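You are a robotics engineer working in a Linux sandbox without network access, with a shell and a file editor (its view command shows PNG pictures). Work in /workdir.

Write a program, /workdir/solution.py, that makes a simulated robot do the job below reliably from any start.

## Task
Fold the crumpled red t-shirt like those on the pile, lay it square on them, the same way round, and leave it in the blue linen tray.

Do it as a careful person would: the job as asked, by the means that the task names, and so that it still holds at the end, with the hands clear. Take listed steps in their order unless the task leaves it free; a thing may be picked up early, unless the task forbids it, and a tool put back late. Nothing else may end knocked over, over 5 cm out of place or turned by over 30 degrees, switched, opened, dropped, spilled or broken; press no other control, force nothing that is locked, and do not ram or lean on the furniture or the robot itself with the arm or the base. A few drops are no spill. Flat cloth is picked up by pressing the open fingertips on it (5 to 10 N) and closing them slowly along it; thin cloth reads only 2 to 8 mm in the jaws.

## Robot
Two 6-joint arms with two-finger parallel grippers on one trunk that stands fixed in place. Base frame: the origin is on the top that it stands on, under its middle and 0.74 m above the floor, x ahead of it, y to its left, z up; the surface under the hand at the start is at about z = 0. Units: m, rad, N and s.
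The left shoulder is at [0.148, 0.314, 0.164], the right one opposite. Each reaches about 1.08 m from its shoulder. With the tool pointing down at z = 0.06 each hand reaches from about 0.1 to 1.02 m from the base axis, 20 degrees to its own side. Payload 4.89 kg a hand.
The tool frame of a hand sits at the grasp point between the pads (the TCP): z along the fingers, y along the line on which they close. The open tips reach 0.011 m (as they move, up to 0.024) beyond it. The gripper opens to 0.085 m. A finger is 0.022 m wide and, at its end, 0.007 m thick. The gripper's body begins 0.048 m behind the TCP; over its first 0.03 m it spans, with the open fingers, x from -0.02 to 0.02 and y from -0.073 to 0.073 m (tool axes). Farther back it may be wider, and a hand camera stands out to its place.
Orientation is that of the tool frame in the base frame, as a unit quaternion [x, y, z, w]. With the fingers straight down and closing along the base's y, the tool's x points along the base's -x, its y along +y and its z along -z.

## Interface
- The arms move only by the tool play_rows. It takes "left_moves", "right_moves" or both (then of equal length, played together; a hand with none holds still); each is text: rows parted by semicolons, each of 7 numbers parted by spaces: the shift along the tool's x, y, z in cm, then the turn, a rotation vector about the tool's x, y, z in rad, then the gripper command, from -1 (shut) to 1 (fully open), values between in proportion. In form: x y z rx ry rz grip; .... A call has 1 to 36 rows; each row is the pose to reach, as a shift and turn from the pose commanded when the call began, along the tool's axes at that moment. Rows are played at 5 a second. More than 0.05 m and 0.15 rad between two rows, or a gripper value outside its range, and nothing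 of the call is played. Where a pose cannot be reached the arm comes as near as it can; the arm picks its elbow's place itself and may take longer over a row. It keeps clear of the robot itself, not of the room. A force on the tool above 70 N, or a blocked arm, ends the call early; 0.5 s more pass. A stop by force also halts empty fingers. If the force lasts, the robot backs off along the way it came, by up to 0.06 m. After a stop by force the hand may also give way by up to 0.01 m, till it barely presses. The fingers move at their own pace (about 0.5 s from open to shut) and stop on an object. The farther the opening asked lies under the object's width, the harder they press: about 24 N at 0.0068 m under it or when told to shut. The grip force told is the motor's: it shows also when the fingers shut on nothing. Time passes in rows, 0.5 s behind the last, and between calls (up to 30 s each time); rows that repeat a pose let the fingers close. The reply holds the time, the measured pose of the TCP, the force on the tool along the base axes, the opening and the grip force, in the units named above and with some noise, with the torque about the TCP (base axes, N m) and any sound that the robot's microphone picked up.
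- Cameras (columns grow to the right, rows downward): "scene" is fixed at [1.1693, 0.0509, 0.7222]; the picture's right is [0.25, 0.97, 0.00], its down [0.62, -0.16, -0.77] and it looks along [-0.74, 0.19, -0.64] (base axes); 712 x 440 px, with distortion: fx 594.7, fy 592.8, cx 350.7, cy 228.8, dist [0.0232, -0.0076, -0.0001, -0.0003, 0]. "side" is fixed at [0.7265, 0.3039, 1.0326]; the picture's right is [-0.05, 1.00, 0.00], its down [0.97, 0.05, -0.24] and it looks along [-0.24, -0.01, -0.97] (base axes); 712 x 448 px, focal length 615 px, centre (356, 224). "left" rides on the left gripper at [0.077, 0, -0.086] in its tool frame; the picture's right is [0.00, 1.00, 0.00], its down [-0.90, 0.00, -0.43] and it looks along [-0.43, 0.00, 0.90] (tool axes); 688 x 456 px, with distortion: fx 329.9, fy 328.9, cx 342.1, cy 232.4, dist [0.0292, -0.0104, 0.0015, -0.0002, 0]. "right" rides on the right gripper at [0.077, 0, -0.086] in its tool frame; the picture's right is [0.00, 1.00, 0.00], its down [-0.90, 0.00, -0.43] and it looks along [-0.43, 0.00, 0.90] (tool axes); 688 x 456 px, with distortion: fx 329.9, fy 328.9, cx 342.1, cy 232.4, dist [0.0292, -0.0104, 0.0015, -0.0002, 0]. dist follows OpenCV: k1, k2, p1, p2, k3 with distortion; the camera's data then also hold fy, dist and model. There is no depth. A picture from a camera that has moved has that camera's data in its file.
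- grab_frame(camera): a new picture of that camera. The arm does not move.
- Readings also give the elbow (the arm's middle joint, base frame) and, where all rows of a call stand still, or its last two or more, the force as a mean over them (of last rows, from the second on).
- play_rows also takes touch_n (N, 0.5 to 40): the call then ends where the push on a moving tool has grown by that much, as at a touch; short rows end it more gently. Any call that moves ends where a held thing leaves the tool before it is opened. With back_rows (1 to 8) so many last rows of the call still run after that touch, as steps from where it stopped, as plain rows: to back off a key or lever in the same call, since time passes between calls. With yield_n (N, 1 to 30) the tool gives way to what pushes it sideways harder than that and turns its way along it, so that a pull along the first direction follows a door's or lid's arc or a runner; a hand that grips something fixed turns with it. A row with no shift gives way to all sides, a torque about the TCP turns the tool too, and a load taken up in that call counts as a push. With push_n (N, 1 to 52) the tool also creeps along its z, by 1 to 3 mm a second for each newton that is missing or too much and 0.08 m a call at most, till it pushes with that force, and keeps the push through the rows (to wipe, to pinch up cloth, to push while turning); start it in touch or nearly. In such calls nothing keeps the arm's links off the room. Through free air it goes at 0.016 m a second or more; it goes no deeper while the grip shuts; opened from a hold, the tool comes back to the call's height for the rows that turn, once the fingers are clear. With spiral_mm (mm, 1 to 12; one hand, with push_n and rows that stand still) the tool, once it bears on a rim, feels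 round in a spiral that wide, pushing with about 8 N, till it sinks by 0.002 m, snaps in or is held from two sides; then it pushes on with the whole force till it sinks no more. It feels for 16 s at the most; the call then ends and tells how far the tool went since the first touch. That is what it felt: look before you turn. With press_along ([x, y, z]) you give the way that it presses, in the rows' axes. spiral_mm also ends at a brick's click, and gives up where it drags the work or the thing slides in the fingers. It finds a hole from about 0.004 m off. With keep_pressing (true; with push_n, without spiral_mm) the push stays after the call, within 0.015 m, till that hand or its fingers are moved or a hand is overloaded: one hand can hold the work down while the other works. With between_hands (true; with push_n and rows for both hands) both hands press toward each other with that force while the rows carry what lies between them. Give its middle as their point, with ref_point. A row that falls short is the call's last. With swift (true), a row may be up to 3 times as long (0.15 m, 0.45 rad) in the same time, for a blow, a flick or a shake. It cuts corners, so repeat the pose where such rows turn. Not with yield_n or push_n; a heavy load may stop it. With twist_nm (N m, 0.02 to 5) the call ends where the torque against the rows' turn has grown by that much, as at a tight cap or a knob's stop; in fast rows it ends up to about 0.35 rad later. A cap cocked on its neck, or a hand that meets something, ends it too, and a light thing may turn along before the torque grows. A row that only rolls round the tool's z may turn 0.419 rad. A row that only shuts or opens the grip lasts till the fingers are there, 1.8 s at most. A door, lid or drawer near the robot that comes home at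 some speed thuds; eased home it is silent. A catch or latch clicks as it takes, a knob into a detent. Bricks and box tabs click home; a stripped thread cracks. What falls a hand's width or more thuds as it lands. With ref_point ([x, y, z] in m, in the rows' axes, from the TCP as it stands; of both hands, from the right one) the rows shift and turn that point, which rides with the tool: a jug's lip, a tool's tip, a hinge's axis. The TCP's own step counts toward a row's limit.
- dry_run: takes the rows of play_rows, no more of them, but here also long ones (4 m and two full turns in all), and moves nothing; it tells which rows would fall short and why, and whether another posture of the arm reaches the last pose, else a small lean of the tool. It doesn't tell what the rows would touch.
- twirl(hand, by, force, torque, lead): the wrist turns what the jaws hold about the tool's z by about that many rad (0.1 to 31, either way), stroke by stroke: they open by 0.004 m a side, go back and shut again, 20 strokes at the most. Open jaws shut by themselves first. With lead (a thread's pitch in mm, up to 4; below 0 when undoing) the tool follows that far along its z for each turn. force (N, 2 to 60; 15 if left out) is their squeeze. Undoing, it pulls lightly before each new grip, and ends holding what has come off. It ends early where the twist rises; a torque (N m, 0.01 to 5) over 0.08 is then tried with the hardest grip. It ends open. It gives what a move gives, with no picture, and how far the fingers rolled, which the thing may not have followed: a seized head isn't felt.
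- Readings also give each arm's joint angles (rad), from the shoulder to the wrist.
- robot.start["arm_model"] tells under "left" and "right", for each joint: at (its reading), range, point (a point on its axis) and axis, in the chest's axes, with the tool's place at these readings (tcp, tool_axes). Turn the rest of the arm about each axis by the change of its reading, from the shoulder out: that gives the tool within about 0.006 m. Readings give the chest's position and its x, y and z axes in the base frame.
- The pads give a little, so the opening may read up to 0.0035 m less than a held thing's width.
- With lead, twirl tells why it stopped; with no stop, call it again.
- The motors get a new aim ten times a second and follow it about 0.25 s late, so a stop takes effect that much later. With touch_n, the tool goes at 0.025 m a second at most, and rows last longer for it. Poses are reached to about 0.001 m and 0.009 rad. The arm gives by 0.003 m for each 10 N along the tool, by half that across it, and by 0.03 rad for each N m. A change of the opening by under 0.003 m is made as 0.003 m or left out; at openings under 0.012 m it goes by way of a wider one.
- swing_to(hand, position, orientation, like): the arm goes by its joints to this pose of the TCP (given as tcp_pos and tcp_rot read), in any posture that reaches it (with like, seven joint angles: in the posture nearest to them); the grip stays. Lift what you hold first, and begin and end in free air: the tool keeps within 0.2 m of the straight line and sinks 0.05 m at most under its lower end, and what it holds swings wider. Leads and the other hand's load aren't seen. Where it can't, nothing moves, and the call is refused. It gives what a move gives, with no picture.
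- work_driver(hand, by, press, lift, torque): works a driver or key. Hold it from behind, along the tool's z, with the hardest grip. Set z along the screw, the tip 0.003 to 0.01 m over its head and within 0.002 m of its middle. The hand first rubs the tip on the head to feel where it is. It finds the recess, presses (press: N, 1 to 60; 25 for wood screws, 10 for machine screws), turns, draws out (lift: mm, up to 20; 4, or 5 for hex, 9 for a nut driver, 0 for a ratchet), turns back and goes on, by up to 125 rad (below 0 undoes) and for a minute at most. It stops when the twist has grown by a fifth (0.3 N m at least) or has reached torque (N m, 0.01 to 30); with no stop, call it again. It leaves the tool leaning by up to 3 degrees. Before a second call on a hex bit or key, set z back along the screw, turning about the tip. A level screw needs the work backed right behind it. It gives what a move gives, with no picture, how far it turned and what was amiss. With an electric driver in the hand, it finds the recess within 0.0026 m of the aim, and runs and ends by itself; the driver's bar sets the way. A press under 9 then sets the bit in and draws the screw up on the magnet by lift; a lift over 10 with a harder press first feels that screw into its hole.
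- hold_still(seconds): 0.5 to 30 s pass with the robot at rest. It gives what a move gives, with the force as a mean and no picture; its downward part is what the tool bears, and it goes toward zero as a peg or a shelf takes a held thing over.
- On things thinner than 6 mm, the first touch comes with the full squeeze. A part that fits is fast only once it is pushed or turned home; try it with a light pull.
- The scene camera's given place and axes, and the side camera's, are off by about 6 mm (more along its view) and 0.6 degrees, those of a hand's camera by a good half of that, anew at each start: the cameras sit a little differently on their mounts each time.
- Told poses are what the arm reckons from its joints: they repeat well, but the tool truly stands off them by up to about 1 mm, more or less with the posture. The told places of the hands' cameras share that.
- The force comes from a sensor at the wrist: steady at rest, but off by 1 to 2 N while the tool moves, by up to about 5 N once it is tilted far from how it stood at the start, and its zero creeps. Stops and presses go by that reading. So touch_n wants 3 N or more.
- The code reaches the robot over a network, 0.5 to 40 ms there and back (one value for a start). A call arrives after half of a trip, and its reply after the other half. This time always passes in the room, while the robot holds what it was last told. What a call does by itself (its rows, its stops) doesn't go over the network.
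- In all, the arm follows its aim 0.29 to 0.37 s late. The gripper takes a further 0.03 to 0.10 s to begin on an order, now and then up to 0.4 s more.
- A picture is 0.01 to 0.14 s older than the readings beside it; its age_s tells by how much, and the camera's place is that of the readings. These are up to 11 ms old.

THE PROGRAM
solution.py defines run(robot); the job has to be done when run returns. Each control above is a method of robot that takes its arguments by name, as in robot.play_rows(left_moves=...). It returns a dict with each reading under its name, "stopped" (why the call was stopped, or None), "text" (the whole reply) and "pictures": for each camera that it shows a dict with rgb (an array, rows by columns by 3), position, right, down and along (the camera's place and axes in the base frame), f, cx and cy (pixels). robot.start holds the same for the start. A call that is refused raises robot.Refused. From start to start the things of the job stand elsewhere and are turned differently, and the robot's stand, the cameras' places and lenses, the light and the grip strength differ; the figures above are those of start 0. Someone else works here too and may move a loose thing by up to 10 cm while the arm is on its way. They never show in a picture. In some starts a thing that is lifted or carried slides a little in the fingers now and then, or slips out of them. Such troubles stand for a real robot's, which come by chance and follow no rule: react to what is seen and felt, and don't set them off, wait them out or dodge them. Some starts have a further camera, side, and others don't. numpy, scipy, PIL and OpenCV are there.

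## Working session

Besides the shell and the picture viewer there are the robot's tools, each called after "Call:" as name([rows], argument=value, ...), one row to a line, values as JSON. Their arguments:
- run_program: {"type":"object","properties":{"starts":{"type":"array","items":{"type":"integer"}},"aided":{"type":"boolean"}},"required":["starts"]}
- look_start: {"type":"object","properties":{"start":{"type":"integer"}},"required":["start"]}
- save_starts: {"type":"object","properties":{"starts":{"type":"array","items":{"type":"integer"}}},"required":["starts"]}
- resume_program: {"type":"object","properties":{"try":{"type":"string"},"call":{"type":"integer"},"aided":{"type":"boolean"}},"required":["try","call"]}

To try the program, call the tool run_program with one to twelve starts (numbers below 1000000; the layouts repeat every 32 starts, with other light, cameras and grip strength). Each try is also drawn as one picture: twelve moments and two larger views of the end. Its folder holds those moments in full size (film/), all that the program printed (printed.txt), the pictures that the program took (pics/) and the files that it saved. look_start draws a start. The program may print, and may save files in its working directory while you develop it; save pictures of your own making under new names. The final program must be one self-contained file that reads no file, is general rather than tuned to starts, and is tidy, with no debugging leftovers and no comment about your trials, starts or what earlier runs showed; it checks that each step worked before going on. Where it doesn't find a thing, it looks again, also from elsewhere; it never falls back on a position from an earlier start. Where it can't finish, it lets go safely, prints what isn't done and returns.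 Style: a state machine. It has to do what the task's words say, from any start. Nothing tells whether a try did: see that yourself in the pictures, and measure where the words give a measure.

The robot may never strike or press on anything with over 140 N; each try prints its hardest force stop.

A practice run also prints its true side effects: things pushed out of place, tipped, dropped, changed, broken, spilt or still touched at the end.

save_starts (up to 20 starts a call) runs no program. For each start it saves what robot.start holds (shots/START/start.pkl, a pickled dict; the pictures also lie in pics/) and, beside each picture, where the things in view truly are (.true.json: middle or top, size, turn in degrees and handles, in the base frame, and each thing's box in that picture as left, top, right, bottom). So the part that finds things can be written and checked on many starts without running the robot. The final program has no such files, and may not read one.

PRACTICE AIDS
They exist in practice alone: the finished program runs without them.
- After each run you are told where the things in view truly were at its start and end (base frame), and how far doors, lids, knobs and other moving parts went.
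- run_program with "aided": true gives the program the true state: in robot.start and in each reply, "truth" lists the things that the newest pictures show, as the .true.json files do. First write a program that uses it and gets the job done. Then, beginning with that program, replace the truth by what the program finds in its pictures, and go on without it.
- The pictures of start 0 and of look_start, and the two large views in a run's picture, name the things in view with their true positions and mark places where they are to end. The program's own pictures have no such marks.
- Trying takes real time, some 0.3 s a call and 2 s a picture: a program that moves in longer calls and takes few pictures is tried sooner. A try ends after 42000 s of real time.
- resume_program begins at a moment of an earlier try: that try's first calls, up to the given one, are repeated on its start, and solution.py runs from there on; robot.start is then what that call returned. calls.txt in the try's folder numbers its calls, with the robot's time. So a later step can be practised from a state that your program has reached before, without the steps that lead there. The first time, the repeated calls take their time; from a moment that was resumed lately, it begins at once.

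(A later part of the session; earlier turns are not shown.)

Call:
run_program(starts=[55,60,61,73,35,44], aided=false)

```text
start 55: the program ran to its end; ended at 310 s after 175 calls; force stops 0; side effects: pile tray was pushed out of place; picture: runs/018_start55/film.png
truly, at the start (base frame, m): blue linen tray inside top [0.534, 0.303, 0.004], turned 45.0 degrees; red staff t-shirt middle [0.235, -0.057, 0.039], its own corners (two of the hem, then the upper outer ends) [[0.317, -0.162, 0.002], [0.264, -0.098, 0.002], [0.283, -0.007, 0.001], [0.237, -0.202, 0.001]], the middle of its top edge [0.139, 0.016, 0.002], 14% lying open; burger press plunger middle [0.714, 0.587, 0.302], slid to -0.0 (shut 0.0, open 0.085); salad spinner lid middle [0.538, 0.813, 0.255], turned to -0.0 degrees (shut 0.0, open 105.0); folded staff t-shirt middle [0.532, 0.299, 0.033], turned 46.0 degrees; folded staff t-shirt middle [0.529, 0.307, 0.013], turned 45.0 degrees; blue linen tray middle [0.534, 0.303, 0.005], turned 45.0 degrees; salad spinner basket middle [0.534, 0.817, 0.169], turned to -0.0 degrees (shut 0.0, open 360.0); salad spinner middle [0.528, 0.823, 0.187], turned 45.0 degrees; side plate middle [0.856, 0.721, 0.134], turned 45.0 degrees
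truly, at the end (base frame, m): blue linen tray inside top [0.297, 0.568, 0.004], turned 45.0 degrees; red staff t-shirt middle [0.288, 0.059, 0.008], its own corners (two of the hem, then the upper outer ends) [[0.47, 0.466, 0.012], [0.58, 0.088, 0.002], [0.162, -0.233, 0.004], [0.448, -0.012, 0.001]], the middle of its top edge [0.11, -0.144, 0.002], 50% lying open
truly, parts that move: burger press plunger slides from 0 (shut) to 85 (open) mm: -0 at the start, -0 to -0 on the way, -0 at the end; salad spinner lid turns from 0 (shut) to 105 (open) degrees: -0 at the start, -0 to -0 on the way, -0 at the end; salad spinner basket turns from 0 (shut) to 360 (open) degrees: -0 at the start, -0 to -0 on the way, -0 at the end

start 60: the program ran to its end; ended at 304 s after 183 calls; force stops 0; side effects: pile tray was pushed out of place; picture: runs/018_start60/film.png
truly, at the start (base frame, m): blue linen tray inside top [0.563, 0.338, 0.004], turned 48.0 degrees; red staff t-shirt middle [0.266, -0.008, 0.039], its own corners (two of the hem, then the upper outer ends) [[0.279, -0.14, 0.002], [0.268, -0.058, 0.002], [0.333, 0.009, 0.001], [0.19, -0.132, 0.001]], the middle of its top edge [0.223, 0.105, 0.002], 14% lying open; burger press plunger middle [0.714, 0.657, 0.302], slid to -0.0 (shut 0.0, open 0.085); folded staff t-shirt middle [0.562, 0.334, 0.033], turned 49.0 degrees; folded staff t-shirt middle [0.557, 0.339, 0.013], turned 47.0 degrees; blue linen tray middle [0.563, 0.338, 0.005], turned 48.0 degrees; salad spinner lid middle [0.538, 0.884, 0.255], turned to -0.0 degrees (shut 0.0, open 105.0); salad spinner basket middle [0.534, 0.887, 0.169], turned to -0.0 degrees (shut 0.0, open 360.0); salad spinner middle [0.528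, 0.893, 0.187], turned 45.0 degrees
truly, at the end (base frame, m): blue linen tray inside top [0.313, 0.582, 0.004], turned 48.0 degrees; red staff t-shirt middle [0.267, 0.046, 0.011], its own corners (two of the hem, then the upper outer ends) [[0.543, 0.04, 0.009], [0.482, 0.386, 0.004], [0.459, -0.015, 0.001], [0.066, -0.178, 0.001]], the middle of its top edge [0.108, -0.137, 0.004], 40% lying open
truly, parts that move: burger press plunger slides from 0 (shut) to 85 (open) mm: -0 at the start, -0 to -0 on the way, -0 at the end; salad spinner lid turns from 0 (shut) to 105 (open) degrees: -0 at the start, -0 to -0 on the way, -0 at the end; salad spinner basket turns from 0 (shut) to 360 (open) degrees: -0 at the start, -0 to -0 on the way, -0 at the end

start 61: the program ran to its end; ended at 320 s after 171 calls; force stops 0; side effects: pile tray was pushed out of place; picture: runs/018_start61/film.png
truly, at the start (base frame, m): blue linen tray inside top [0.53, 0.294, 0.004], turned 41.0 degrees; red staff t-shirt middle [0.27, -0.107, 0.039], its own corners (two of the hem, then the upper outer ends) [[0.324, -0.228, 0.002], [0.288, -0.154, 0.002], [0.329, -0.07, 0.001], [0.236, -0.248, 0.001]], the middle of its top edge [0.195, -0.012, 0.002], 14% lying open; burger press plunger middle [0.714, 0.587, 0.302], slid to -0.0 (shut 0.0, open 0.085); folded staff t-shirt middle [0.528, 0.291, 0.033], turned 42.0 degrees; folded staff t-shirt middle [0.53, 0.302, 0.013], turned 40.0 degrees; blue linen tray middle [0.53, 0.294, 0.005], turned 41.0 degrees; salad spinner basket middle [0.534, 0.817, 0.169], turned to -0.0 degrees (shut 0.0, open 360.0); salad spinner middle [0.528, 0.823, 0.187], turned 45.0 degrees
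truly, at the end (base frame, m): blue linen tray inside top [0.296, 0.569, 0.004], turned 41.0 degrees; red staff t-shirt middle [0.303, 0.063, 0.006], its own corners (two of the hem, then the upper outer ends) [[0.466, 0.078, 0.002], [0.476, 0.444, 0.017], [0.602, -0.059, 0.001], [0.058, -0.139, 0.006]], the middle of its top edge [0.255, -0.208, 0.003], 60% lying open
truly, parts that move: burger press plunger slides from 0 (shut) to 85 (open) mm: -0 at the start, -0 to -0 on the way, -0 at the end; salad spinner basket turns from 0 (shut) to 360 (open) degrees: -0 at the start, -0 to -0 on the way, -0 at the end; salad spinner lid turns from 0 (shut) to 105 (open) degrees: -0 at the start, -0 to -0 on the way, -0 at the end

start 73: the program ran to its end; ended at 307 s after 172 calls; force stops 0; side effects: pile tray was pushed out of place; picture: runs/018_start73/film.png
truly, at the start (base frame, m): blue linen tray inside top [0.569, 0.344, 0.004], turned 46.0 degrees; red staff t-shirt middle [0.268, 0.051, 0.039], its own corners (two of the hem, then the upper outer ends) [[0.323, -0.07, 0.002], [0.286, 0.004, 0.002], [0.326, 0.088, 0.001], [0.235, -0.09, 0.001]], the middle of its top edge [0.192, 0.145, 0.002], 14% lying open; burger press plunger middle [0.714, 0.657, 0.302], slid to -0.0 (shut 0.0, open 0.085); salad spinner lid middle [0.538, 0.884, 0.255], turned to -0.0 degrees (shut 0.0, open 105.0); salad spinner crank middle [0.572, 0.926, 0.306], turned to -0.0 degrees (shut 0.0, open 360.0); salad spinner basket middle [0.534, 0.887, 0.169], turned to -0.0 degrees (shut 0.0, open 360.0); salad spinner middle [0.528, 0.893, 0.187], turned 45.0 degrees; folded staff t-shirt middle [0.567, 0.341, 0.033], turned 47.0 degrees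; folded staff t-shirt middle [0.565, 0.348, 0.013], turned 45.0 degrees; blue linen tray middle [0.569, 0.344, 0.005], turned 46.0 degrees; side plate middle [0.856, 0.792, 0.134], turned 45.0 degrees
truly, at the end (base frame, m): blue linen tray inside top [0.319, 0.591, 0.004], turned 46.0 degrees; red staff t-shirt middle [0.328, 0.042, 0.005], its own corners (two of the hem, then the upper outer ends) [[0.499, 0.016, 0.011], [0.473, 0.433, 0.003], [0.603, 0.018, -0.06], [0.027, -0.168, 0.038]], the middle of its top edge [0.318, -0.211, 0.002], 57% lying open
truly, parts that move: burger press plunger slides from 0 (shut) to 85 (open) mm: -0 at the start, -0 to -0 on the way, -0 at the end; salad spinner lid turns from 0 (shut) to 105 (open) degrees: -0 at the start, -0 to -0 on the way, -0 at the end; salad spinner crank turns from 0 (shut) to 360 (open) degrees: -0 at the start, -0 to -0 on the way, -0 at the end; salad spinner basket turns from 0 (shut) to 360 (open) degrees: -0 at the start, -0 to -0 on the way, -0 at the end

start 35: the program ran to its end; ended at 220 s after 120 calls; force stops 0; side effects: none; picture: runs/018_start35/film.png
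truly, at the start (base frame, m): blue linen tray inside top [0.632, 0.531, 0.004], turned 93.0 degrees; red staff t-shirt middle [0.699, 0.075, 0.039], its own corners (two of the hem, then the upper outer ends) [[0.82, 0.021, 0.002], [0.744, 0.052, 0.002], [0.718, 0.142, 0.001], [0.768, -0.053, 0.001]], the middle of its top edge [0.58, 0.096, 0.002], 14% lying open; burger press plunger middle [0.49, 0.87, 0.302], slid to -0.0 (shut 0.0, open 0.085); folded staff t-shirt middle [0.634, 0.528, 0.033], turned 93.0 degrees; folded staff t-shirt middle [0.627, 0.529, 0.013], turned 92.0 degrees; blue linen tray middle [0.632, 0.531, 0.005], turned 93.0 degrees; salad spinner lid middle [0.205, 0.905, 0.255], turned to -0.0 degrees (shut 0.0, open 105.0); salad spinner basket middle [0.2, 0.905, 0.169], turned to -0.0 degrees (shut 0.0, open 360.0); salad spinner middle [0.191, 0.905, 0.187], turned 90.0 degrees
truly, at the end (base frame, m): blue linen tray inside top [0.629, 0.528, 0.004], turned 93.0 degrees; red staff t-shirt middle [0.644, 0.53, 0.055], its own corners (two of the hem, then the upper outer ends) [[0.51, 0.48, 0.058], [0.515, 0.602, 0.048], [0.582, 0.447, 0.059], [0.599, 0.587, 0.044]], the middle of its top edge [0.465, 0.509, 0.045], 29% lying open
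truly, parts that move: burger press plunger slides from 0 (shut) to 85 (open) mm: -0 at the start, -0 to -0 on the way, -0 at the end; salad spinner lid turns from 0 (shut) to 105 (open) degrees: -0 at the start, -0 to -0 on the way, -0 at the end; salad spinner basket turns from 0 (shut) to 360 (open) degrees: -0 at the start, -0 to -0 on the way, -0 at the end

start 44: the program ran to its end; ended at 377 s after 179 calls; force stops 0; side effects: none; picture: runs/018_start44/film.png
truly, at the start (base frame, m): blue linen tray inside top [0.58, 0.483, 0.004], turned 90.0 degrees; red staff t-shirt middle [0.684, 0.105, 0.039], its own corners (two of the hem, then the upper outer ends) [[0.773, 0.007, 0.002], [0.716, 0.066, 0.002], [0.728, 0.159, 0.001], [0.697, -0.04, 0.001]], the middle of its top edge [0.582, 0.171, 0.002], 14% lying open; burger press plunger middle [0.49, 0.82, 0.302], slid to -0.0 (shut 0.0, open 0.085); folded staff t-shirt middle [0.581, 0.479, 0.033], turned 91.0 degrees; folded staff t-shirt middle [0.572, 0.483, 0.013], turned 89.0 degrees; blue linen tray middle [0.58, 0.483, 0.005], turned 90.0 degrees; salad spinner lid middle [0.205, 0.855, 0.255], turned to -0.0 degrees (shut 0.0, open 105.0); salad spinner basket middle [0.2, 0.855, 0.169], turned to -0.0 degrees (shut 0.0, open 360.0); salad spinner middle [0.191, 0.855, 0.187], turned 90.0 degrees; salad spinner crank middle [0.2, 0.909, 0.306], turned to -0.0 degrees (shut 0.0, open 360.0)
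truly, at the end (base frame, m): blue linen tray inside top [0.581, 0.478, 0.004], turned 90.0 degrees; red staff t-shirt middle [0.45, -0.231, 0.049], its own corners (two of the hem, then the upper outer ends) [[0.428, -0.391, 0.012], [0.437, -0.198, 0.001], [0.406, -0.182, 0.02], [0.406, -0.246, 0.041]], the middle of its top edge [0.415, -0.304, 0.031], 13% lying open
truly, parts that move: burger press plunger slides from 0 (shut) to 85 (open) mm: -0 at the start, -0 to -0 on the way, -0 at the end; salad spinner lid turns from 0 (shut) to 105 (open) degrees: -0 at the start, -0 to -0 on the way, -0 at the end; salad spinner basket turns from 0 (shut) to 360 (open) degrees: -0 at the start, -0 to -0 on the way, -0 at the end; salad spinner crank turns from 0 (shut) to 360 (open) degrees: -0 at the start, -0 to -0 on the way, -0 at the end; fork drawer slides from 0 (shut) to 352 (open) mm: 0 at the start, 0 to 0 on the way, 0 at the end; towel drawer slides from 0 (shut) to 352 (open) mm: 0 at the start, 0 to 0 on the way, 0 at the end
```

```bash
cd /workdir; cat tools/st.sh; for s in 55 60 61 73 35 44; do echo "=== $s"; sh tools/st.sh runs/018_start$s | cut -c1-220; done
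```

```text
#!/bin/sh
for d in "$@"; do echo "== $d"; grep "STATE\|TROUBLE\|Trace\|Error" $d/log.txt | sed 's/.* t= *\([0-9]*\)\.[0-9] #\([0-9]*\) STATE \(.*\)/\3(\1,#\2)/; s/.*TROUBLE \(.*\)/[\1]/' | tr '\n' ' '; echo; done
=== 55
== runs/018_start55
calibrate(0,#0) survey(5,#6) make_room(9,#11) assess(27,#20) pull_out(30,#23) trail(41,#31) take_far_end(48,#33) lay_open(69,#44) assess(76,#49) pull_out(78,#52) trail(87,#57) take_far_end(94,#59) trail(113,#70) take_far
=== 60
== runs/018_start60
calibrate(0,#0) survey(5,#6) make_room(8,#11) assess(27,#20) pull_out(29,#23) trail(45,#31) take_far_end(51,#33) lay_open(67,#44) assess(74,#49) pull_out(77,#52) trail(89,#63) take_far_end(96,#65) trail(115,#76) take_far
=== 61
== runs/018_start61
calibrate(0,#0) survey(5,#6) make_room(8,#11) assess(25,#20) pull_out(27,#23) trail(38,#31) take_far_end(45,#33) lay_open(63,#44) assess(71,#49) pull_out(74,#52) trail(93,#57) take_far_end(100,#59) lay_open(121,#70) asse
=== 73
== runs/018_start73
calibrate(0,#0) survey(5,#6) make_room(8,#11) assess(25,#20) pull_out(28,#23) trail(45,#31) take_far_end(51,#33) lay_open(69,#44) assess(77,#49) spread(80,#52) pull_out(80,#52) trail(95,#57) [trail: the cloth slipped out
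=== 35
== runs/018_start35
calibrate(0,#0) survey(5,#6) pull_out(9,#11) trail(23,#19) take_far_end(31,#21) trail(46,#32) take_far_end(52,#34) lay_open(68,#45) assess(76,#50) spread(79,#53) draw_flat(107,#58) assess(114,#63) fold_side(118,#66) fold
=== 44
== runs/018_start44
calibrate(0,#0) survey(5,#6) pull_out(9,#11) trail(23,#19) take_far_end(30,#21) lay_open(52,#32) assess(61,#37) spread(64,#40) draw_flat(87,#45) assess(97,#50) spread(100,#53) draw_flat(125,#58) assess(133,#63) spread(13
```

```bash
cd /workdir; for s in 55 60 61 73 35 44; do sh tools/st.sh runs/018_start$s | fold -w 200; done
```

```text
== runs/018_start55
calibrate(0,#0) survey(5,#6) make_room(9,#11) assess(27,#20) pull_out(30,#23) trail(41,#31) take_far_end(48,#33) lay_open(69,#44) assess(76,#49) pull_out(78,#52) trail(87,#57) take_far_end(94,#59) tra
il(113,#70) take_far_end(120,#72) lay_open(139,#83) assess(147,#88) pull_out(150,#91) trail(160,#96) take_far_end(167,#98) [take_far_end: the cloth slipped out of the left hand] recover(189,#109) trai
l(191,#111) take_far_end(198,#113) lay_open(220,#124) assess(228,#129) pull_out(231,#132) trail(248,#140) [trail: the cloth slipped out of the right hand] recover(250,#142) make_room(252,#143) assess(
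252,#143) pull_out(255,#146) trail(270,#154) take_far_end(278,#156) lay_open(299,#167) assess(307,#172) pull_out(309,#175) 
== runs/018_start60
calibrate(0,#0) survey(5,#6) make_room(8,#11) assess(27,#20) pull_out(29,#23) trail(45,#31) take_far_end(51,#33) lay_open(67,#44) assess(74,#49) pull_out(77,#52) trail(89,#63) take_far_end(96,#65) tra
il(115,#76) take_far_end(122,#78) lay_open(143,#89) assess(150,#94) spread(153,#97) pull_out(153,#97) trail(163,#102) take_far_end(170,#104) lay_open(187,#115) assess(195,#120) pull_out(198,#123) trai
l(211,#128) take_far_end(218,#130) trail(242,#145) take_far_end(249,#147) trail(269,#162) take_far_end(275,#164) lay_open(293,#175) assess(300,#180) pull_out(304,#183) 
== runs/018_start61
calibrate(0,#0) survey(5,#6) make_room(8,#11) assess(25,#20) pull_out(27,#23) trail(38,#31) take_far_end(45,#33) lay_open(63,#44) assess(71,#49) pull_out(74,#52) trail(93,#57) take_far_end(100,#59) la
y_open(121,#70) assess(129,#75) spread(132,#78) pull_out(132,#78) trail(142,#83) take_far_end(148,#85) [take_far_end: the cloth slipped out of the left hand] recover(169,#96) trail(171,#98) take_far_e
nd(178,#100) lay_open(195,#111) assess(202,#116) spread(206,#119) pull_out(206,#119) trail(231,#124) take_far_end(238,#126) lay_open(260,#137) assess(268,#142) spread(271,#145) pull_out(271,#145) trai
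l(281,#150) take_far_end(287,#152) lay_open(308,#163) assess(317,#168) spread(319,#171) 
== runs/018_start73
calibrate(0,#0) survey(5,#6) make_room(8,#11) assess(25,#20) pull_out(28,#23) trail(45,#31) take_far_end(51,#33) lay_open(69,#44) assess(77,#49) spread(80,#52) pull_out(80,#52) trail(95,#57) [trail: t
he cloth slipped out of the right hand] recover(97,#59) make_room(99,#60) assess(99,#60) pull_out(102,#63) [pull_out: an arm fell short] recover(106,#64) make_room(108,#65) assess(108,#65) pull_out(11
0,#68) trail(124,#73) take_far_end(132,#75) lay_open(148,#86) assess(157,#91) pull_out(159,#94) trail(174,#99) take_far_end(181,#101) lay_open(198,#112) assess(207,#117) spread(210,#120) pull_out(210,
#120) trail(225,#125) take_far_end(233,#127) lay_open(249,#138) assess(257,#143) pull_out(260,#146) trail(272,#151) take_far_end(279,#153) lay_open(295,#164) assess(303,#169) pull_out(306,#172) 
== runs/018_start35
calibrate(0,#0) survey(5,#6) pull_out(9,#11) trail(23,#19) take_far_end(31,#21) trail(46,#32) take_far_end(52,#34) lay_open(68,#45) assess(76,#50) spread(79,#53) draw_flat(107,#58) assess(114,#63) fol
d_side(118,#66) fold_hem(134,#72) measure(156,#84) fetch_tray(161,#90) drape(179,#99) check(201,#110) finish(204,#112) 
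== runs/018_start44
calibrate(0,#0) survey(5,#6) pull_out(9,#11) trail(23,#19) take_far_end(30,#21) lay_open(52,#32) assess(61,#37) spread(64,#40) draw_flat(87,#45) assess(97,#50) spread(100,#53) draw_flat(125,#58) asses
s(133,#63) spread(136,#66) draw_flat(158,#71) assess(168,#76) fold_side(171,#79) fold_hem(187,#85) spread(192,#91) draw_flat(213,#96) assess(221,#101) fold_side(224,#104) fold_hem(240,#110) measure(25
9,#119) fetch_tray(261,#122) drape(281,#131) measure(303,#138) fetch_tray(306,#141) drape(312,#145) check(339,#156) [check: it sticks out] take_back(342,#158) put_down(352,#164) make_room(360,#167) as
sess(375,#176) pull_out(377,#179) 
```

```bash
cd /workdir; sed -n 330,680p src/c_job.py
```

```text
    """The aim that puts a hand's camera at a place, with a target in the part of its picture that is clear."""
    offset = Frame(place[:2], yaw).local(target)
    lean = math.atan2(length(offset), place[2]) * unit(bearing(offset)) + [-0.22, 0]
    point = place - attitude(np.array([[0, 0, 0, yaw, *lean]])).apply(CAMERA)[0]
    return Aim(point, yaw, OPEN, lean[None])


def reach_steps(hand, place, yaw, height):
    """Steps that bring one hand's open fingers down on a place, while the other hand goes to rest."""
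    steps = [Step(speed, {hand: Aim([*place, height + rise], yaw, AJAR, BOTH_TIPS_DOWN, True)})
             for speed, rise in [(FAST, 0.15), (0.25, 0.027), (0.08, 0)]]
    steps[0].aims[OTHER[hand]] = rest_aim(OTHER[hand])
    return steps


def swing_steps(hand, points, yaw, pause=0.0):
    """Steps that take one holding hand through points, while the other hand goes to rest."""
    steps = [Step(CARRY, {hand: Aim(point, yaw, SHUT)}) for point in points]
    return [Step(CARRY, {**steps[0].aims, OTHER[hand]: rest_aim(OTHER[hand])}, pause), *steps[1:]]


def rest_aim(hand):
    return Aim(BASES[hand] + [0.34, 0, 0.26], 0.0, OPEN)


# ---------------------------------------------------------------- the job

class Job:
    """The state machine: each state does one step and returns the next state."""

    def __init__(self, robot):
        self.robot, self.began = robot, time.monotonic()
        fixed = [p["position"] for name, p in robot.start["pictures"].items() if name not in HANDS]
        self.room = Room(fixed)
        self.arms = Arms(robot, self.room)
        self.home = self.pile = None
        self.cramped = False
        self.cloth = self.shirt = self.laid = self.side = self.hem = self.packet = self.carriers = None
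        self.holder = self.line = self.span = self.option = self.finals = None
        self.expected = HANG_PLACE
        self.corners, self.holds, self.tried = {}, [], []
        self.trailings = self.scoops = self.drapes = self.misses = 0
        self.restart = self.survey
        self.undone = {"folded": "the shirt is not folded on the pile"}

    def late(self, seconds):
        """Whether so many more of the robot's seconds, at the pace so far, would overrun the time allowed."""
        clock = self.arms.reply["clock"] - self.robot.start["clock"]
        return (time.monotonic() - self.began) * (1 + seconds / max(clock, 60)) > TIME_ALLOWED

    # ------------------------------------------------------------ looking

    def look(self, targets, height, keep=(), aside=(0, 0), flip=1):
        """Views from above some targets, one for each hand named; the other hand rests or keeps still."""
        for pull, drop, turn in itertools.product((0, 0.08, 0.16, 0.26), (0, 0.07), (PI / 2, 2.3, 0.5)):
            aims = {hand: rest_aim(hand) for hand in HANDS if hand not in keep}
            for hand, target in targets.items():
                outward = target - BASES[hand][:2]
                place = target + aside - unit(bearing(outward)) * pull * np.sign(length(outward) - 0.4)
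                yaw = flip * turn * np.sign(BASES[hand][1])
                aims[hand] = camera_aim(np.array([*place, height - drop]), target, yaw)
            try:
                self.arms.go(Step(FAST, aims), period=2 * PI)
            except NoWay:
                continue
            return [View(self.robot.grab_frame(camera=hand)["pictures"][hand], hand, self.arms) for hand in targets]
        raise NoWay("there is no place to look from")

    def look_around(self, centre, height=0.68, spread=0.17, flip=1):
        centre = np.clip(centre, [0.3, -0.25], [0.7, 0.3])
        return self.look({"left": centre + [0, spread], "right": centre - [0, spread]}, height, flip=flip)

    def see_cloth(self, height=0.68, spread=0.17):
        """Looks where the shirt is expected, and again from above what shows of it if that is not all."""
        views = self.look_around(self.expected, height, spread)
        if tray_strays(views, self.room):
            self.follow_tray()
        for centre in ([0.35, 0.2], [0.6, -0.15], None):
            try:
                self.cloth = Cloth(views, self.room)
                if self.cloth.hidden < 0.0005 or centre is None:
                    break
                centre = (self.cloth.centre + centre) / 2
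            except Unseen:
                if centre is None:
                    raise
            views += self.look_around(centre)
        self.expected = self.cloth.centre
        return self.cloth

    def laid_corners(self, ends, drawn):
        """The corners of a shirt that has not come to lie flat; failing these, the end that the right hand held.

        Where room is short, pleats may hide the print: a shirt that was lifted by a known corner counts as face up.
        """
        cloth = self.cloth
        corners = cloth.open_flap(ends) if self.cramped else cloth.as_laid(ends, 0.86 if drawn else 0.72)
        cloth.face_up |= self.cramped and len(self.corners) > 1 and ("hem", 1) in corners
        return corners or {("end", 0): cloth.grasp_end(ends, 1)}

    def see_far_end(self):
        """Finds the place to take the trailing shirt by, from more places along it if need be."""
        hand, line, views = OTHER[self.holder], self.line, []
        for along in (0.2, 0.4, 0.0):
            with suppress(Unseen, NoWay):
                views += self.look({hand: line.world([along, 0])}, 0.6, keep=[self.holder])
                cloth = Cloth(views, self.room)
                tip = cloth.rim[(cloth.rim @ line.x).argmin()]
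                if sample(cloth.clear, tip - 0.02 * line.x) > 0.5:
                    return cloth.grasp_near(tip, line.angle + PI, 0.01)
        raise Unseen("the shirt's far end is not in sight")

    def see_tray(self):
        """Finds the tray from above its right side, where the pile does not hide its rim."""
        for height in (0.62, 0.7, 0.55):
            views = self.look({"left": self.room.tray.origin}, height, aside=(0, -0.09))
            tray, seen = find_tray(views, self.room.tray)
            self.room.tray = headed(tray, self.room.tray)
            if seen > 0.95:
                break
        return views

    def follow_tray(self):
        """Finds the tray again; if someone else has moved it, it belongs where they put it."""
        before = self.room.tray
        views = self.see_tray()
        tray = self.room.tray
        if length(tray.origin - before.origin) > 0.025:
            turn = tray.angle - before.angle
            self.home, self.pile = (Frame(tray.world(before.local(frame.origin)), frame.angle + turn)
                                    for frame in (self.home, self.pile))
        return views

    # ------------------------------------------------------------ handling

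    def first(self, choices, legs, **settings):
        """The first of some choices whose legs the arms can serve, with these planned."""
        for choice in choices:
            try:
                return choice, self.arms.plan(*legs(choice), **settings)[1]
            except NoWay:
                continue
        raise NoWay("the arms cannot make the move")

    def choose(self, options, legs, **settings):
        """The cheapest option whose legs the arms can serve, with these planned."""
        return self.first(sorted(options, key=lambda option: option.cost)[:16], legs, **settings)

    def easiest(self, ways, **settings):
        """The one of some ways to make a move, each given as legs of steps, that strains the arms least, planned."""
        def cost(legs):
            try:
                return self.arms.plan(*legs, **settings)[0]
            except NoWay:
                return np.inf

        return self.arms.plan(*min(ways, key=cost), **settings)[1]

    def stretch(self, limit):
        """Moves the hands apart until the cloth between them is taut; returns their distance."""
        left, right = map(self.arms.point, HANDS)
        angle = bearing(left - right)

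        def legs(aside):
            return [[pair_step(0.05, **spaced((left + right)[:2] / 2 + aside * unit(angle), angle, limit, left[2]))]]

        self.arms.follow(self.first((0, 0.025, -0.025, 0.05, -0.05), legs)[1][0], touch_n=4)
        return length(self.arms.point("left") - self.arms.point("right"))

    def lay(self, option, legs):
        """Follows legs that end with letting go of the shirt, and notes how it should lie."""
        arms = self.arms
        for leg in legs[:-1]:
            arms.follow(leg)
        self.shirt, self.expected = option.frame, option.frame.world(option.layout.cover.mean(0))
        self.laid = np.array([arms.point(hand)[:2] for hand in HANDS])
        self.holds.append(option.hold)
        arms.holding.clear()
        arms.follow(legs[-1])

    def turn_over(self, options):
        """Pinches two places of the lying shirt and turns them over by the cheapest option, which it returns."""
        option, legs = self.choose(options, lambda option: [descent(option.points), *lay_legs(option)],
                                   twists=(0, -0.6, 0.6, PI / 2))
        self.arms.follow(legs[0])
        self.arms.pinch(HANDS, unit(option.frame.angle + option.layout.way))
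        self.lay(option, legs[1:])
        return option

    def fold_options(self, shirt, places, targets, arc, cover, hold, cost=0.0):
        """Options for turning two places of the lying shirt over to their targets, with either hand at each."""
        options, way = [], bearing((targets - places).mean(0))
        for hands in (HANDS, HANDS[::-1]):
            starts, ends = dict(zip(hands, places + PINCH * unit(way))), dict(zip(hands, targets))
            total = cost + sum(effort(**{hand: shirt.world(p[hand]) for hand in HANDS}) for p in (starts, ends))
            points = lifted(dict(zip(hands, shirt.world(places))), 0.002)
            if min(self.room.free(shirt.world(places))) > 0.003:
                layout = Layout(turned_over(starts, ends, *arc), way, cover, 0.045)
                options.append(Option(total, layout, shirt, hold, points))
        return options

    def move_tray(self, target, tolerance=0.022):
        """Pushes the tray with the left hand's fingertips to a place; past the arm's foot, by way of its home."""
        ends = self.home.local([self.room.tray.origin, target])
        if ends[:, 0].min() < -0.2 and length(ends).min() > 0.03 and length(ends[0] - ends[1]) > 0.2:
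            self.move_tray(self.home.origin, 0.03)
        gaps = itertools.cycle((0.01, 0.017, 0.005))
        gap = next(gaps)
        for _ in range(5):
            views = self.see_tray()
            tray = self.room.tray
            if np.abs(tray.local(target)).max() < tolerance:
                return views
            ways, pushed = push_ways(tray, Frame(target, self.home.angle), gap)
            approach, sink, push = self.easiest(ways, period=2 * PI, room=self.room.for_pushing())
            self.arms.follow(approach)
            if self.arms.follow(sink, touch_n=6) and self.arms.lowest("left") > 0.006:
                gap = next(gaps)
                self.arms.go(Step(SLOW, {"left": self.arms.here("left", self.arms.backward("left", 0.12))}),
                             room=self.room.for_pushing())
                continue
            self.arms.follow(push)
            self.room.tray = pushed
        raise Trouble("the tray does not go where it is pushed")

    # ------------------------------------------------------------ what makes a place good for the next step

    def diagonal_goal(self, frames, short):
        """A doubled shirt should have each end of its fold, and the corner opposite, where the hands can take them."""
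        if short:
            return 4 * ramp(self.room.free(frames.world([short - 0.42, 0])), 0.08, 0.02) + 120 * short
        sides = [(frames.world([0, y * self.span / 2]), frames.world([-0.42, y * 0.12])) for y in (-1, 1)]
        return sum(np.minimum(3 * ramp(self.room.free(far), 0.05, -0.05) + 2 * either_way((end, far)), 8)
                   for end, far in sides)

    def open_goal(self, frames, face_up):
        """A shirt that is only spread should lie where the hands can take it again and lay it on its face."""
        cost = np.full(len(frames.angle), 25.0)
        for corners, options in self.finals.items():
            if options:
                places = [frames.world(grasp_place((kind, -side if face_up else side))) for kind, side in corners]
                grasp = 2 * effort(*places) + sum(ramp(self.room.free(place), 0.05, 0.015) for place in places)
                cost = np.minimum(cost, grasp + options[0].cost + HOLD_COSTS[hold_of(corners)])
        return cost + 8

    def flat_goal(self, frames, corners):
        """A shirt on its face should lie where a side can be folded in; a held shoulder lets its sleeve fall over."""
        costs = []
        for side in [side for side in (1, -1) if ("shoulder", side) not in corners]:
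            places = np.array([grasp_place((kind, side)) for kind in ("hem", "sleeve")])
            starts, ends = (frames.world(p[:, None]) for p in (places, folded_places(places, side)))
            cost = either_way(starts, ends) + 2 * ramp(self.room.free(starts), 0.06, 0.012).sum(0)
            open_to = cost < np.inf
            cost[open_to] += self.fold_goal(Frame(frames.origin[open_to], frames.angle[open_to]), side)
            costs.append(cost)
        again = sum((length(frames.world(PRINT) - old.world(PRINT)) < 0.1)
                    & (np.abs(wrap(frames.angle - old.angle)) < 0.3) for old in self.tried)
        return np.min(costs, 0) + 0.7 * again ** 2

    def fold_goal(self, frames, side):
        """A shirt with one side folded in should lie where its hem can be brought up and its crease be taken."""
        hem = hem_places(side)
        hem, ends = (frames.world(places[:, None]) for places in (hem, raised_places(hem)))
        top = frames.world(np.array([[SHIRT_LENGTH, 0.07], [SHIRT_LENGTH, -0.07], [SHOULDER, side * SIDE_FOLD],
                                     [SHOULDER, -side * SIDE_FOLD]])[:, None])
        cost = either_way(hem, ends) + 2 * ramp(self.room.free(hem), 0.08, 0.015).sum(0)
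        return cost + 2 * ramp(self.room.free(top), 0.06, 0.0).sum(0) + self.docks(frames, side)[1].min(0)

    def docks(self, shirts, side):
        """Places for the tray, with the hands that take half folded shirts there, and their costs for each shirt."""
        rim = shirts.world(rim_points(folded_outline(side, WAIST), 0.12)[:, None])
        grasps, wrists = (shirts.world(usual_packet(side).grasps[:, None] + [0, side * out]) for out in (0.03, 0.1))
        ways, costs = [], []
        for hands, shift in itertools.product((HANDS, HANDS[::-1]), np.arange(0, 0.4, 0.03)):
            dock = self.home.moved([0, -shift])
            cost = sum(8 * reach_effort(hand, dock.world(points[hand]), points[hand][2])
                       for _, points in pile_layout(hands, side, usual_packet(side)).stages for hand in HANDS)
            cost += 2 * shift + 0.5 * (shift > 0)
            if cost < np.inf or not ways:
                ways.append((dock, hands))
                costs.append(cost + effort(**dict(zip(hands, grasps)))
                             + 3 * ramp(outside_box(dock.local(rim), TRAY_HALF).min(0), 0.07, 0.01)
                             + 3 * ramp(outside_box(dock.local(wrists), TRAY_HALF).min(0), 0.06, 0.01))
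        return ways, np.array(costs)

    def plan_drape(self, hands, pile, room):
        points = lifted(dict(zip(hands, self.shirt.world(self.packet.grasps))), 0.0)
        legs = partial(drape_legs, points, -self.side * self.shirt.y, pile_layout(hands, self.side, self.packet), pile)
        return self.first((0.45, 0.2, 0), legs, twists=(0, -0.25, 0.25, -0.45, 0.45), room=room)[1]

    def last_holds(self):
        """Options for laying the shirt on its face, by the corners that the left and the right hand hold."""
        if self.cramped:
            corners = ("hem", -1), ("shoulder", -1)
            return {corners: placements(creased_layout(corners), self.room, partial(self.fold_goal, side=-1))}
        return {corners: placements(flat_layout(corners), self.room, partial(self.flat_goal, corners=corners))
                for corners in itertools.permutations(CORNERS, 2) if hold_of(corners)}

    def berth(self):
        """Where the tray waits while the shirt is spread: at home, or beside the left arm's foot if room is short."""
        table = self.room.table
        x, y = table.local(BASES["left"]) + [0.06, 0.275]
        return table.world([x, max(y, table.local(self.home.origin)[1])]) if self.cramped else self.home.origin

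    def tray_away(self):
        return np.abs(self.room.tray.local(self.berth())).max() > 0.07

    # ------------------------------------------------------------ states

    def calibrate(self):
        """Finds how far each hand's camera looks aside."""
        views = [self.look_around(OVERVIEW, 0.72, 0.24, flip) for flip in (-1, 1)]
        self.arms.skew = dict(zip(HANDS, map(picture_skew, zip(*views))))
        return self.survey

    def survey(self):
        """Finds the table, the tray and the pile."""
        views = self.look_around(OVERVIEW, 0.72, 0.24)
        try:
            self.room.tray = find_tray(views)[0]
        except Unseen:
            views += self.look_around(np.array([0.3, 0.3])) + self.look_around(np.array([0.6, -0.2]))
            self.room.tray = find_tray(views)[0]
        above = self.see_tray()
        self.pile = find_pile(above, self.room.tray)
        self.room.tray = self.home = headed(self.room.tray, self.pile)
        self.room.table, self.room.table_half = find_table(views + above, self.home)
        self.cramped = all(options[0].cost > 60 for options in self.last_holds().values() if options)
        self.restart = self.make_room
        self.cloth = Cloth(views + above, self.room)
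        self.expected = self.cloth.centre
        return self.pull_out if self.cloth.area < 0.12 and not self.cramped else self.make_room

    def assess(self):
        """Looks how the shirt lies and chooses what to do with it."""
        try:
            cloth = self.see_cloth()
        except Unseen:
            return self.take_back
        laid, self.laid, self.trailings = self.laid, None, 0
        drawn = laid is not None and self.holds[-1] in HOLD_COSTS
        angles = [self.shirt.angle] if drawn else np.arange(12) * PI / 6
        outlines = [OUTLINE] + [fallen(OUTLINE, side) for side in (1, -1) if drawn]
        shirt, likeness = cloth.match(outlines, angles) if cloth.area > 0.2 else (None, 0)
        if likeness > (0.7 if drawn else 0.8):
            self.shirt, misfit = cloth.align([shirt], BODY_RIM[BODY_RIM[:, 0] > 0.1], BODY_RIM)
            self.corners = cloth.corners(self.shirt)
            if not (self.cramped or cloth.face_up or np.any(misfit > np.where(BODY_RIM[:, 0] > 0.5, 0.025, 0.085))):
                return self.fold_side
        else:
            self.corners = {} if laid is None else self.laid_corners(laid, drawn)
```

```bash
cd /workdir; sed -n 680,1000p src/c_job.py
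```

```text
            self.corners = {} if laid is None else self.laid_corners(laid, drawn)
        return self.spread if len(self.corners) > 1 else self.pull_out

    def pull_out(self):
        """Pinches a tip of the heap and lifts it."""
        if self.cloth.area < 0.12:
            self.see_cloth(0.5, 0.13)
        tips = [(self.cloth.grasp_near(tip, way, 0.01), way) for tip, way in self.cloth.tips()]
        mirror = -1 if self.cloth.face_up else 1
        known = [(self.corners.get((kind, side * mirror)), hand) for kind, side, hand in LIFTS]
        choices = [((place, bearing(place - self.cloth.centre)), hand) for place, hand in known if place is not None]
        choices += itertools.product(tips[self.misses % 3:] + tips, HANDS)
        choices = [(tip, hand) for tip, hand in choices if self.room.free(tip[0]) > 0.01]

        def legs(choice):
            (place, way), hand = choice
            above = [*(place + self.cloth.centre) / 2, 0.3]
            return reach_steps(hand, place, way, 0.003), swing_steps(hand, [above], way)

        (_, self.holder), (approach, rise) = self.first(choices, legs, twists=(0, -0.5, 0.5, -1, 1))
        self.arms.follow(approach)
        self.arms.pinch([self.holder])
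        self.arms.follow(rise)
        return self.put_down if self.tray_away() else self.trail

    def trail(self):
        """Hangs the shirt from one hand and trails it on the table, so that its lowest corner ends farthest off."""
        hand = self.holder
        self.trailings += 1

        def legs(line):
            points = [[*line.world([x, 0]), z] for x, z in [(-0.08, 0.82), (0.3, 0.52), (0.6, 0.3), (0.7, 0.27)]]
            return [swing_steps(hand, points, bearing(line.world([0.3, 0]) - BASES[hand][:2]), 0.6)]

        self.line, (leg,) = self.first(trail_lines(hand, self.room), legs, twists=(0, -0.8, 0.8, PI / 2), loose=[hand])
        self.arms.follow(leg)
        return self.take_far_end

    def take_far_end(self):
        """Takes the trailing end with the free hand and stretches the shirt between the hands."""
        arms, hand = self.arms, OTHER[self.holder]
        held = {self.holder: arms.point(self.holder), hand: np.array([*self.see_far_end(), 0.003])}
        span = min(length(held["left"] - held["right"]) + 0.05, 0.74)
        hopeful = span > 0.6 or self.trailings > 2
        down = [Step(step.speed, {hand: step.aims[hand]}) for step in descent(held)]
        hang = carry_steps(held, HANG_PLACE, spaced(HANG_PLACE, PI / 2, span if hopeful else 0.3, 0.62), 0)
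        approach, hang = arms.plan(down, hang, twists=(0, -0.8, 0.8, PI / 2), loose=[self.holder])[1]
        arms.follow(approach)
        arms.pinch([hand])
        arms.follow(hang)
        if hopeful:
            self.span = self.stretch(0.82) - 0.025
            if self.span > DIAGONAL or self.trailings > 2:
                return self.lay_open
        return self.let_hang(hand)

    def let_hang(self, hand):
        """Leaves the shirt that both hands hold to one of them."""
        arms = self.arms
        line = arms.point("left") - arms.point("right")
        if length(line) > 0.33:
            arms.go(pair_step(CARRY, **spaced(HANG_PLACE, bearing(line), 0.3, 0.7)))
        arms.release([OTHER[hand]])
        self.holder = hand
        return self.trail

    def lay_open(self):
        """Lays the shirt down from the two corners by which it is stretched."""
        options = [option._replace(hold="diagonal") for short in ((0.11, 0.145) if self.cramped else (0,))
                   for layout in rough_layouts(self.span, short)
                   for option in placements(layout, self.room, partial(self.diagonal_goal, short=short))]
        points = {hand: self.arms.point(hand) for hand in HANDS}
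        self.lay(*self.choose(options, partial(hanging_legs, points, HANG_PLACE)))
        return self.assess

    def spread(self):
        """Hangs the shirt from two corners, if it can so that it comes to lie on its face."""
        places = {name: p for name, p in self.corners.items() if p is not None and self.room.free(p) > 0.008}
        self.finals = self.last_holds()
        options = []
        for names, mirror in itertools.product(itertools.permutations(places, 2), (1, -1)):
            hold, face_up = hold_of(names), self.cloth.face_up == (mirror > 0)
            cost = effort(*(places[name] for name in names)) + HOLD_COSTS.get(hold, np.inf)
            cost += 2 * max(self.holds[-3:].count(hold) - 1, 0)
            if cost < np.inf:
                corners = tuple((kind, side * mirror) for kind, side in names)
                found = [] if face_up else self.finals.get(corners, [])
                if not found and not self.cramped:
                    found = placements(flat_layout(corners), self.room, partial(self.open_goal, face_up=face_up))
                points = lifted(dict(zip(HANDS, (places[name] for name in names))), 0.003)
                options += [option._replace(cost=cost + option.cost + 0.3 * rank, hold=hold, points=points)
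                            for rank, option in enumerate(found)]
        middle = np.clip(self.cloth.centre, HANG_PLACE - [0.06, 0.2], HANG_PLACE + 0.1)
        try:
            self.option, legs = self.choose(
                options, lambda option: [descent(option.points), *hanging_legs(option.points, middle, option, 0.04)],
                twists=(0, -0.7, 0.7, PI / 2))
        except NoWay:
            return self.pull_out
        self.arms.follow(legs[0])
        self.arms.pinch(HANDS)
        self.arms.follow(legs[1])
        return self.draw_flat

    def draw_flat(self):
        """Stretches the hanging shirt and draws it over the table until it lies flat."""
        ends = self.option.layout.stages[0][1]
        span = length(ends["left"] - ends["right"])
        taut = min(self.stretch(span + 0.04) - 0.015, span + 0.01)
        if taut < span - 0.11:
            return self.let_hang("left")
        options = [self.option._replace(layout=spanned(self.option.layout, width)) for width in (taut, taut - 0.025)]
        self.lay(*self.first(options, lay_legs))
        self.tried.append(self.shirt)
        self.side = int(np.sign(self.option.layout.way))
        return self.fold_hem if self.cramped else self.assess

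    def fold_side(self):
        """Folds one side in over the back, by its hem corner and its sleeve."""
        options = []
        for side in (1, -1):
            places = [self.corners.get((kind, side)) for kind in ("hem", "sleeve")]
            if all(place is not None for place in places) and side * self.shirt.local(places[1])[1] > 0.29:
                shirt = self.cloth.straightened(self.shirt, side)
                places = shirt.local(places)
                cost = min(self.fold_goal(Frame([shirt.origin], np.array([shirt.angle])), side)[0], 99)
                options += self.fold_options(shirt, places, folded_places(places, side), (0.27, 0.012),
                                             folded_outline(side, 0), side, cost)
        try:
            self.side = self.turn_over(options).hold
        except NoWay:
            return self.spread
        return self.fold_hem

    def fold_hem(self):
        """Checks the folded side, and brings the hem up to the shoulders."""
        cloth, side = self.see_cloth(), self.side
        outline = folded_outline(side, 0)
        shirt, likeness = cloth.match([outline, fallen(outline, -side)], [self.shirt.angle])
        self.shirt = shirt = cloth.squared(shirt, side, (0.06, 0.18, 0.3, 0.42, 0.54))
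        self.corners = {name: place for name, place in cloth.corners(shirt).items() if name[1] != side}
        if likeness < 0.85 or cloth.shows_front(shirt) or abs(cloth.collar(shirt)) > 0.028:
            return self.spread
        places = hem_places(side)
        places[1, 1] = -side * min(cloth.edge(shirt, (0.07, 0), (0, -side)) - 0.025, 0.2)
        places[:, 0] = [0.12 - cloth.edge(shirt, (0.12, y), (-1, 0)) + INSET for y in places[:, 1]]
        try:
            self.turn_over(self.fold_options(shirt, places, raised_places(places), (0.3, 0.018),
                                             folded_outline(side, WAIST), "waist"))
        except NoWay:
            return self.spread
        self.hem, self.scoops = max(self.laid, key=lambda place: side * shirt.local(place)[1]), 0
        return self.measure

    def measure(self):
        """Checks the half folded shirt and finds the places to take it by."""
        self.restart = self.make_room
        cloth, side = self.see_cloth(0.55, 0.13), self.side
        outline = folded_outline(side, WAIST)
        shirt, likeness = cloth.match([outline, fallen(outline, -side)], [self.shirt.angle])
        if likeness < 0.8:
            raise Trouble("the hem is not folded up neatly")
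        angle = np.clip(self.shirt.angle, shirt.angle - 0.07, shirt.angle + 0.07)
        shirt = Frame(shirt.world(PRINT), angle).moved(-PRINT)
        self.shirt = shirt = cloth.squared(shirt, side, (0.35, 0.41, 0.47, 0.53, 0.59), 0.02)
        waists = [0.45 - cloth.edge(shirt, (0.45, side * y), (-1, 0)) for y in (0.1, -0.1)]
        shoulder = np.clip(shirt.local(self.hem)[0] + 0.024, 0.56, 0.575) - 0.014 * self.scoops
        bite = BITE + 0.004 * self.scoops
        grasps = [(x, side * (min(cloth.edge(shirt, (x, 0), (0, side)), SIDE_FOLD + 0.004) - bite))
                  for x in (shoulder, waists[0] + 0.042)]
        breadth, collar = cloth.edge(shirt, (waists[1] + 0.045, 0), (0, -side)), side * cloth.collar(shirt)
        self.packet = Packet(np.array(grasps), (SHIRT_LENGTH + np.mean(waists)) / 2, breadth,
                             collar if abs(collar) < 0.04 else 0.0)
        return self.fetch_tray

    def fetch_tray(self):
        """Brings the tray to a place where both hands can drape the shirt on its pile."""
        self.follow_tray()
        ways, costs = self.docks(self.shirt, self.side)
        room = copy.copy(self.room)
        for k in np.argsort(costs[:, 0])[:min(np.isfinite(costs).sum(), 10)]:
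            room.tray, self.carriers = ways[k]
            with suppress(NoWay):
                self.plan_drape(self.carriers, room.tray, room)
                self.pile = find_pile(self.move_tray(room.tray.origin), self.room.tray)
                self.plan_drape(self.carriers, self.pile, self.room)
                return self.drape
        self.tried += [self.shirt] * 2
        raise NoWay("the arms cannot take the shirt to the pile")

    def drape(self):
        """Lifts the shirt by its folded side and lets it down on the pile in a zigzag that tucks the other under."""
        arms = self.arms
        approach, peel, *legs = self.plan_drape(self.carriers, self.pile, self.room)
        self.scoops += 1
        if self.scoops < 3:
            self.restart = self.measure
        arms.follow(approach)
        arms.pinch(HANDS, -self.side * self.shirt.y, 4)
        arms.follow(peel)
        if self.scoops < 3 and (min(map(arms.gap, HANDS)) < FOUR_LAYERS or self.left_behind()):
            arms.follow(Leg(raised(peel.poses[::-1], [0.006]), peel.seconds[-1] - peel.seconds[::-1]))
            arms.release()
            return self.measure
        self.restart = self.make_room
        self.lay(Option(0, Layout([], 0, PILE_OUTLINE), self.pile, "crease"), legs)
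        self.drapes += 1
        self.restart = self.check
        return self.check

    def left_behind(self):
        """Whether cloth still lies where the shoulder was before the folded side was peeled off the table."""
        hand = self.carriers[0]
        plan = Plan([View(self.robot.grab_frame(camera=hand)["pictures"][hand], hand, self.arms)], 0.006)
        spot = self.shirt.world(inner_points(box([0.04, 0.02]), 0.005) + [0.56, self.side * 0.11])
        return sample(plan.red, spot).mean() > 0.5 * sample(plan.seen, spot).mean()

    def check(self):
        """Looks whether the shirt lies square on the pile; if not, and while there is time, it is folded anew."""
        flaws = packet_flaws(self.follow_tray(), self.pile)
        worst = max(flaws, key=flaws.get)
        if flaws[worst] < 0.9 + 0.1 * self.drapes:
            del self.undone["folded"]
        elif self.drapes == ROUNDS or self.late(ROUND):
            self.undone["folded"] = f"the shirt lies on the pile, but {worst}"
        else:
            print(f"check: {worst}")
            self.restart = self.make_room
            return self.take_back
        return self.finish

    def take_back(self):
        """Feels for the shirt on the pile, pinches it and lifts it off."""
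        arms = self.arms
        spots = np.roll([(-0.1, -0.08), (0.0, 0.0), (0.1, 0.08), (0.1, -0.08), (-0.1, 0.08)], -self.misses, 0)

        def legs(choice):
            place, hand = choice
            down = reach_steps(hand, place, self.pile.angle, PILE_TOP + 0.05)
            sink = Step(0.1, {hand: down[-1].aims[hand]._replace(point=[*place, PILE_TOP + 0.003])})
            return down, [sink], swing_steps(hand, [[*place, 0.3]], self.pile.angle)

        (_, hand), (approach, sink, rise) = self.first(itertools.product(self.pile.world(spots), HANDS), legs,
                                                       room=self.room.for_pushing())
        arms.follow(approach)
        arms.follow(sink, touch_n=4)
        arms.pinch([hand])
        arms.follow(rise)
        return self.put_down

    def put_down(self):
        """Lets the shirt down in a heap where the table has the most room."""
        arms = self.arms
        hand = max(arms.holding, key=lambda holder: arms.point(holder)[2])
        if len(arms.holding) > 1:
            arms.release([OTHER[hand]])
        places = np.unique(PLACES.origin, axis=0)
        cost = reach_effort(hand, places, 0.6) + length(places - HANG_PLACE)
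        cost -= 20 * np.minimum(self.room.free(places), 0.25)

        def legs(choice):
            place, height = choice
            above = arms.point(hand)[:2] + 0.2 * (place - arms.point(hand)[:2])
            return [swing_steps(hand, [[*above, height], [*place, height], [*place, 0.14]], arms.pose[hand][YAW])]

        choices = itertools.product(places[np.argsort(cost)[:40:8]], (0.72, 0.55, 0.4))
        (self.expected, _), (leg,) = self.first(choices, legs, twists=(0, -0.8, 0.8, PI / 2), loose=[hand])
        arms.follow(leg)
        arms.release([hand])
        return self.restart

    def make_room(self):
        """Pushes the tray out of the way of the spreading."""
        if self.tray_away():
            self.follow_tray()
            self.move_tray(self.berth(), 0.07)
        return self.assess

    def finish(self):
        """Puts the tray back and takes the hands away."""
        self.restart = self.finish
        if self.home is not None and length(self.room.tray.origin - self.home.origin) > 0.022:
            self.undone["tray"] = "the tray is not back in its place"
            self.move_tray(self.home.origin)
        self.undone.pop("tray", None)
        self.arms.go(Step(FAST, {hand: rest_aim(hand) for hand in HANDS}), period=2 * PI)

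    def recover(self):
        """Goes on with the shirt if one hand still holds it aloft; otherwise lets go and begins again with a look."""
        arms = self.arms
        self.laid = None
        aloft = [hand for hand in arms.holding if arms.point(hand)[2] > 0.15]
        if not aloft or self.misses > PATIENCE:
            arms.release()
            return self.restart
        if len(aloft) > 1 or self.trailings > 3 or self.tray_away():
            return self.put_down
        self.holder = aloft[0]
        arms.release([OTHER[self.holder]])
        return self.trail

    def step(self, state):
        """Runs a state and returns the next one, or nothing once the job has ended."""
        beginnings = self.survey, self.make_room, self.assess, self.spread, self.take_back
        if state in beginnings and (self.late(ENDING) or self.misses >= PATIENCE):
            return self.finish
        try:
            return state()
        except Exception as trouble:
            print(f"{state.__name__}: {trouble}")
            self.misses += 1
            return self.recover if self.misses < PATIENCE + 5 else None


def run(robot):
    job = Job(robot)
    state = job.calibrate
    while state:
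        state = job.step(state)
    print("not done: " + "; ".join(job.undone.values()) if job.undone else "the shirt lies folded on the pile")
```

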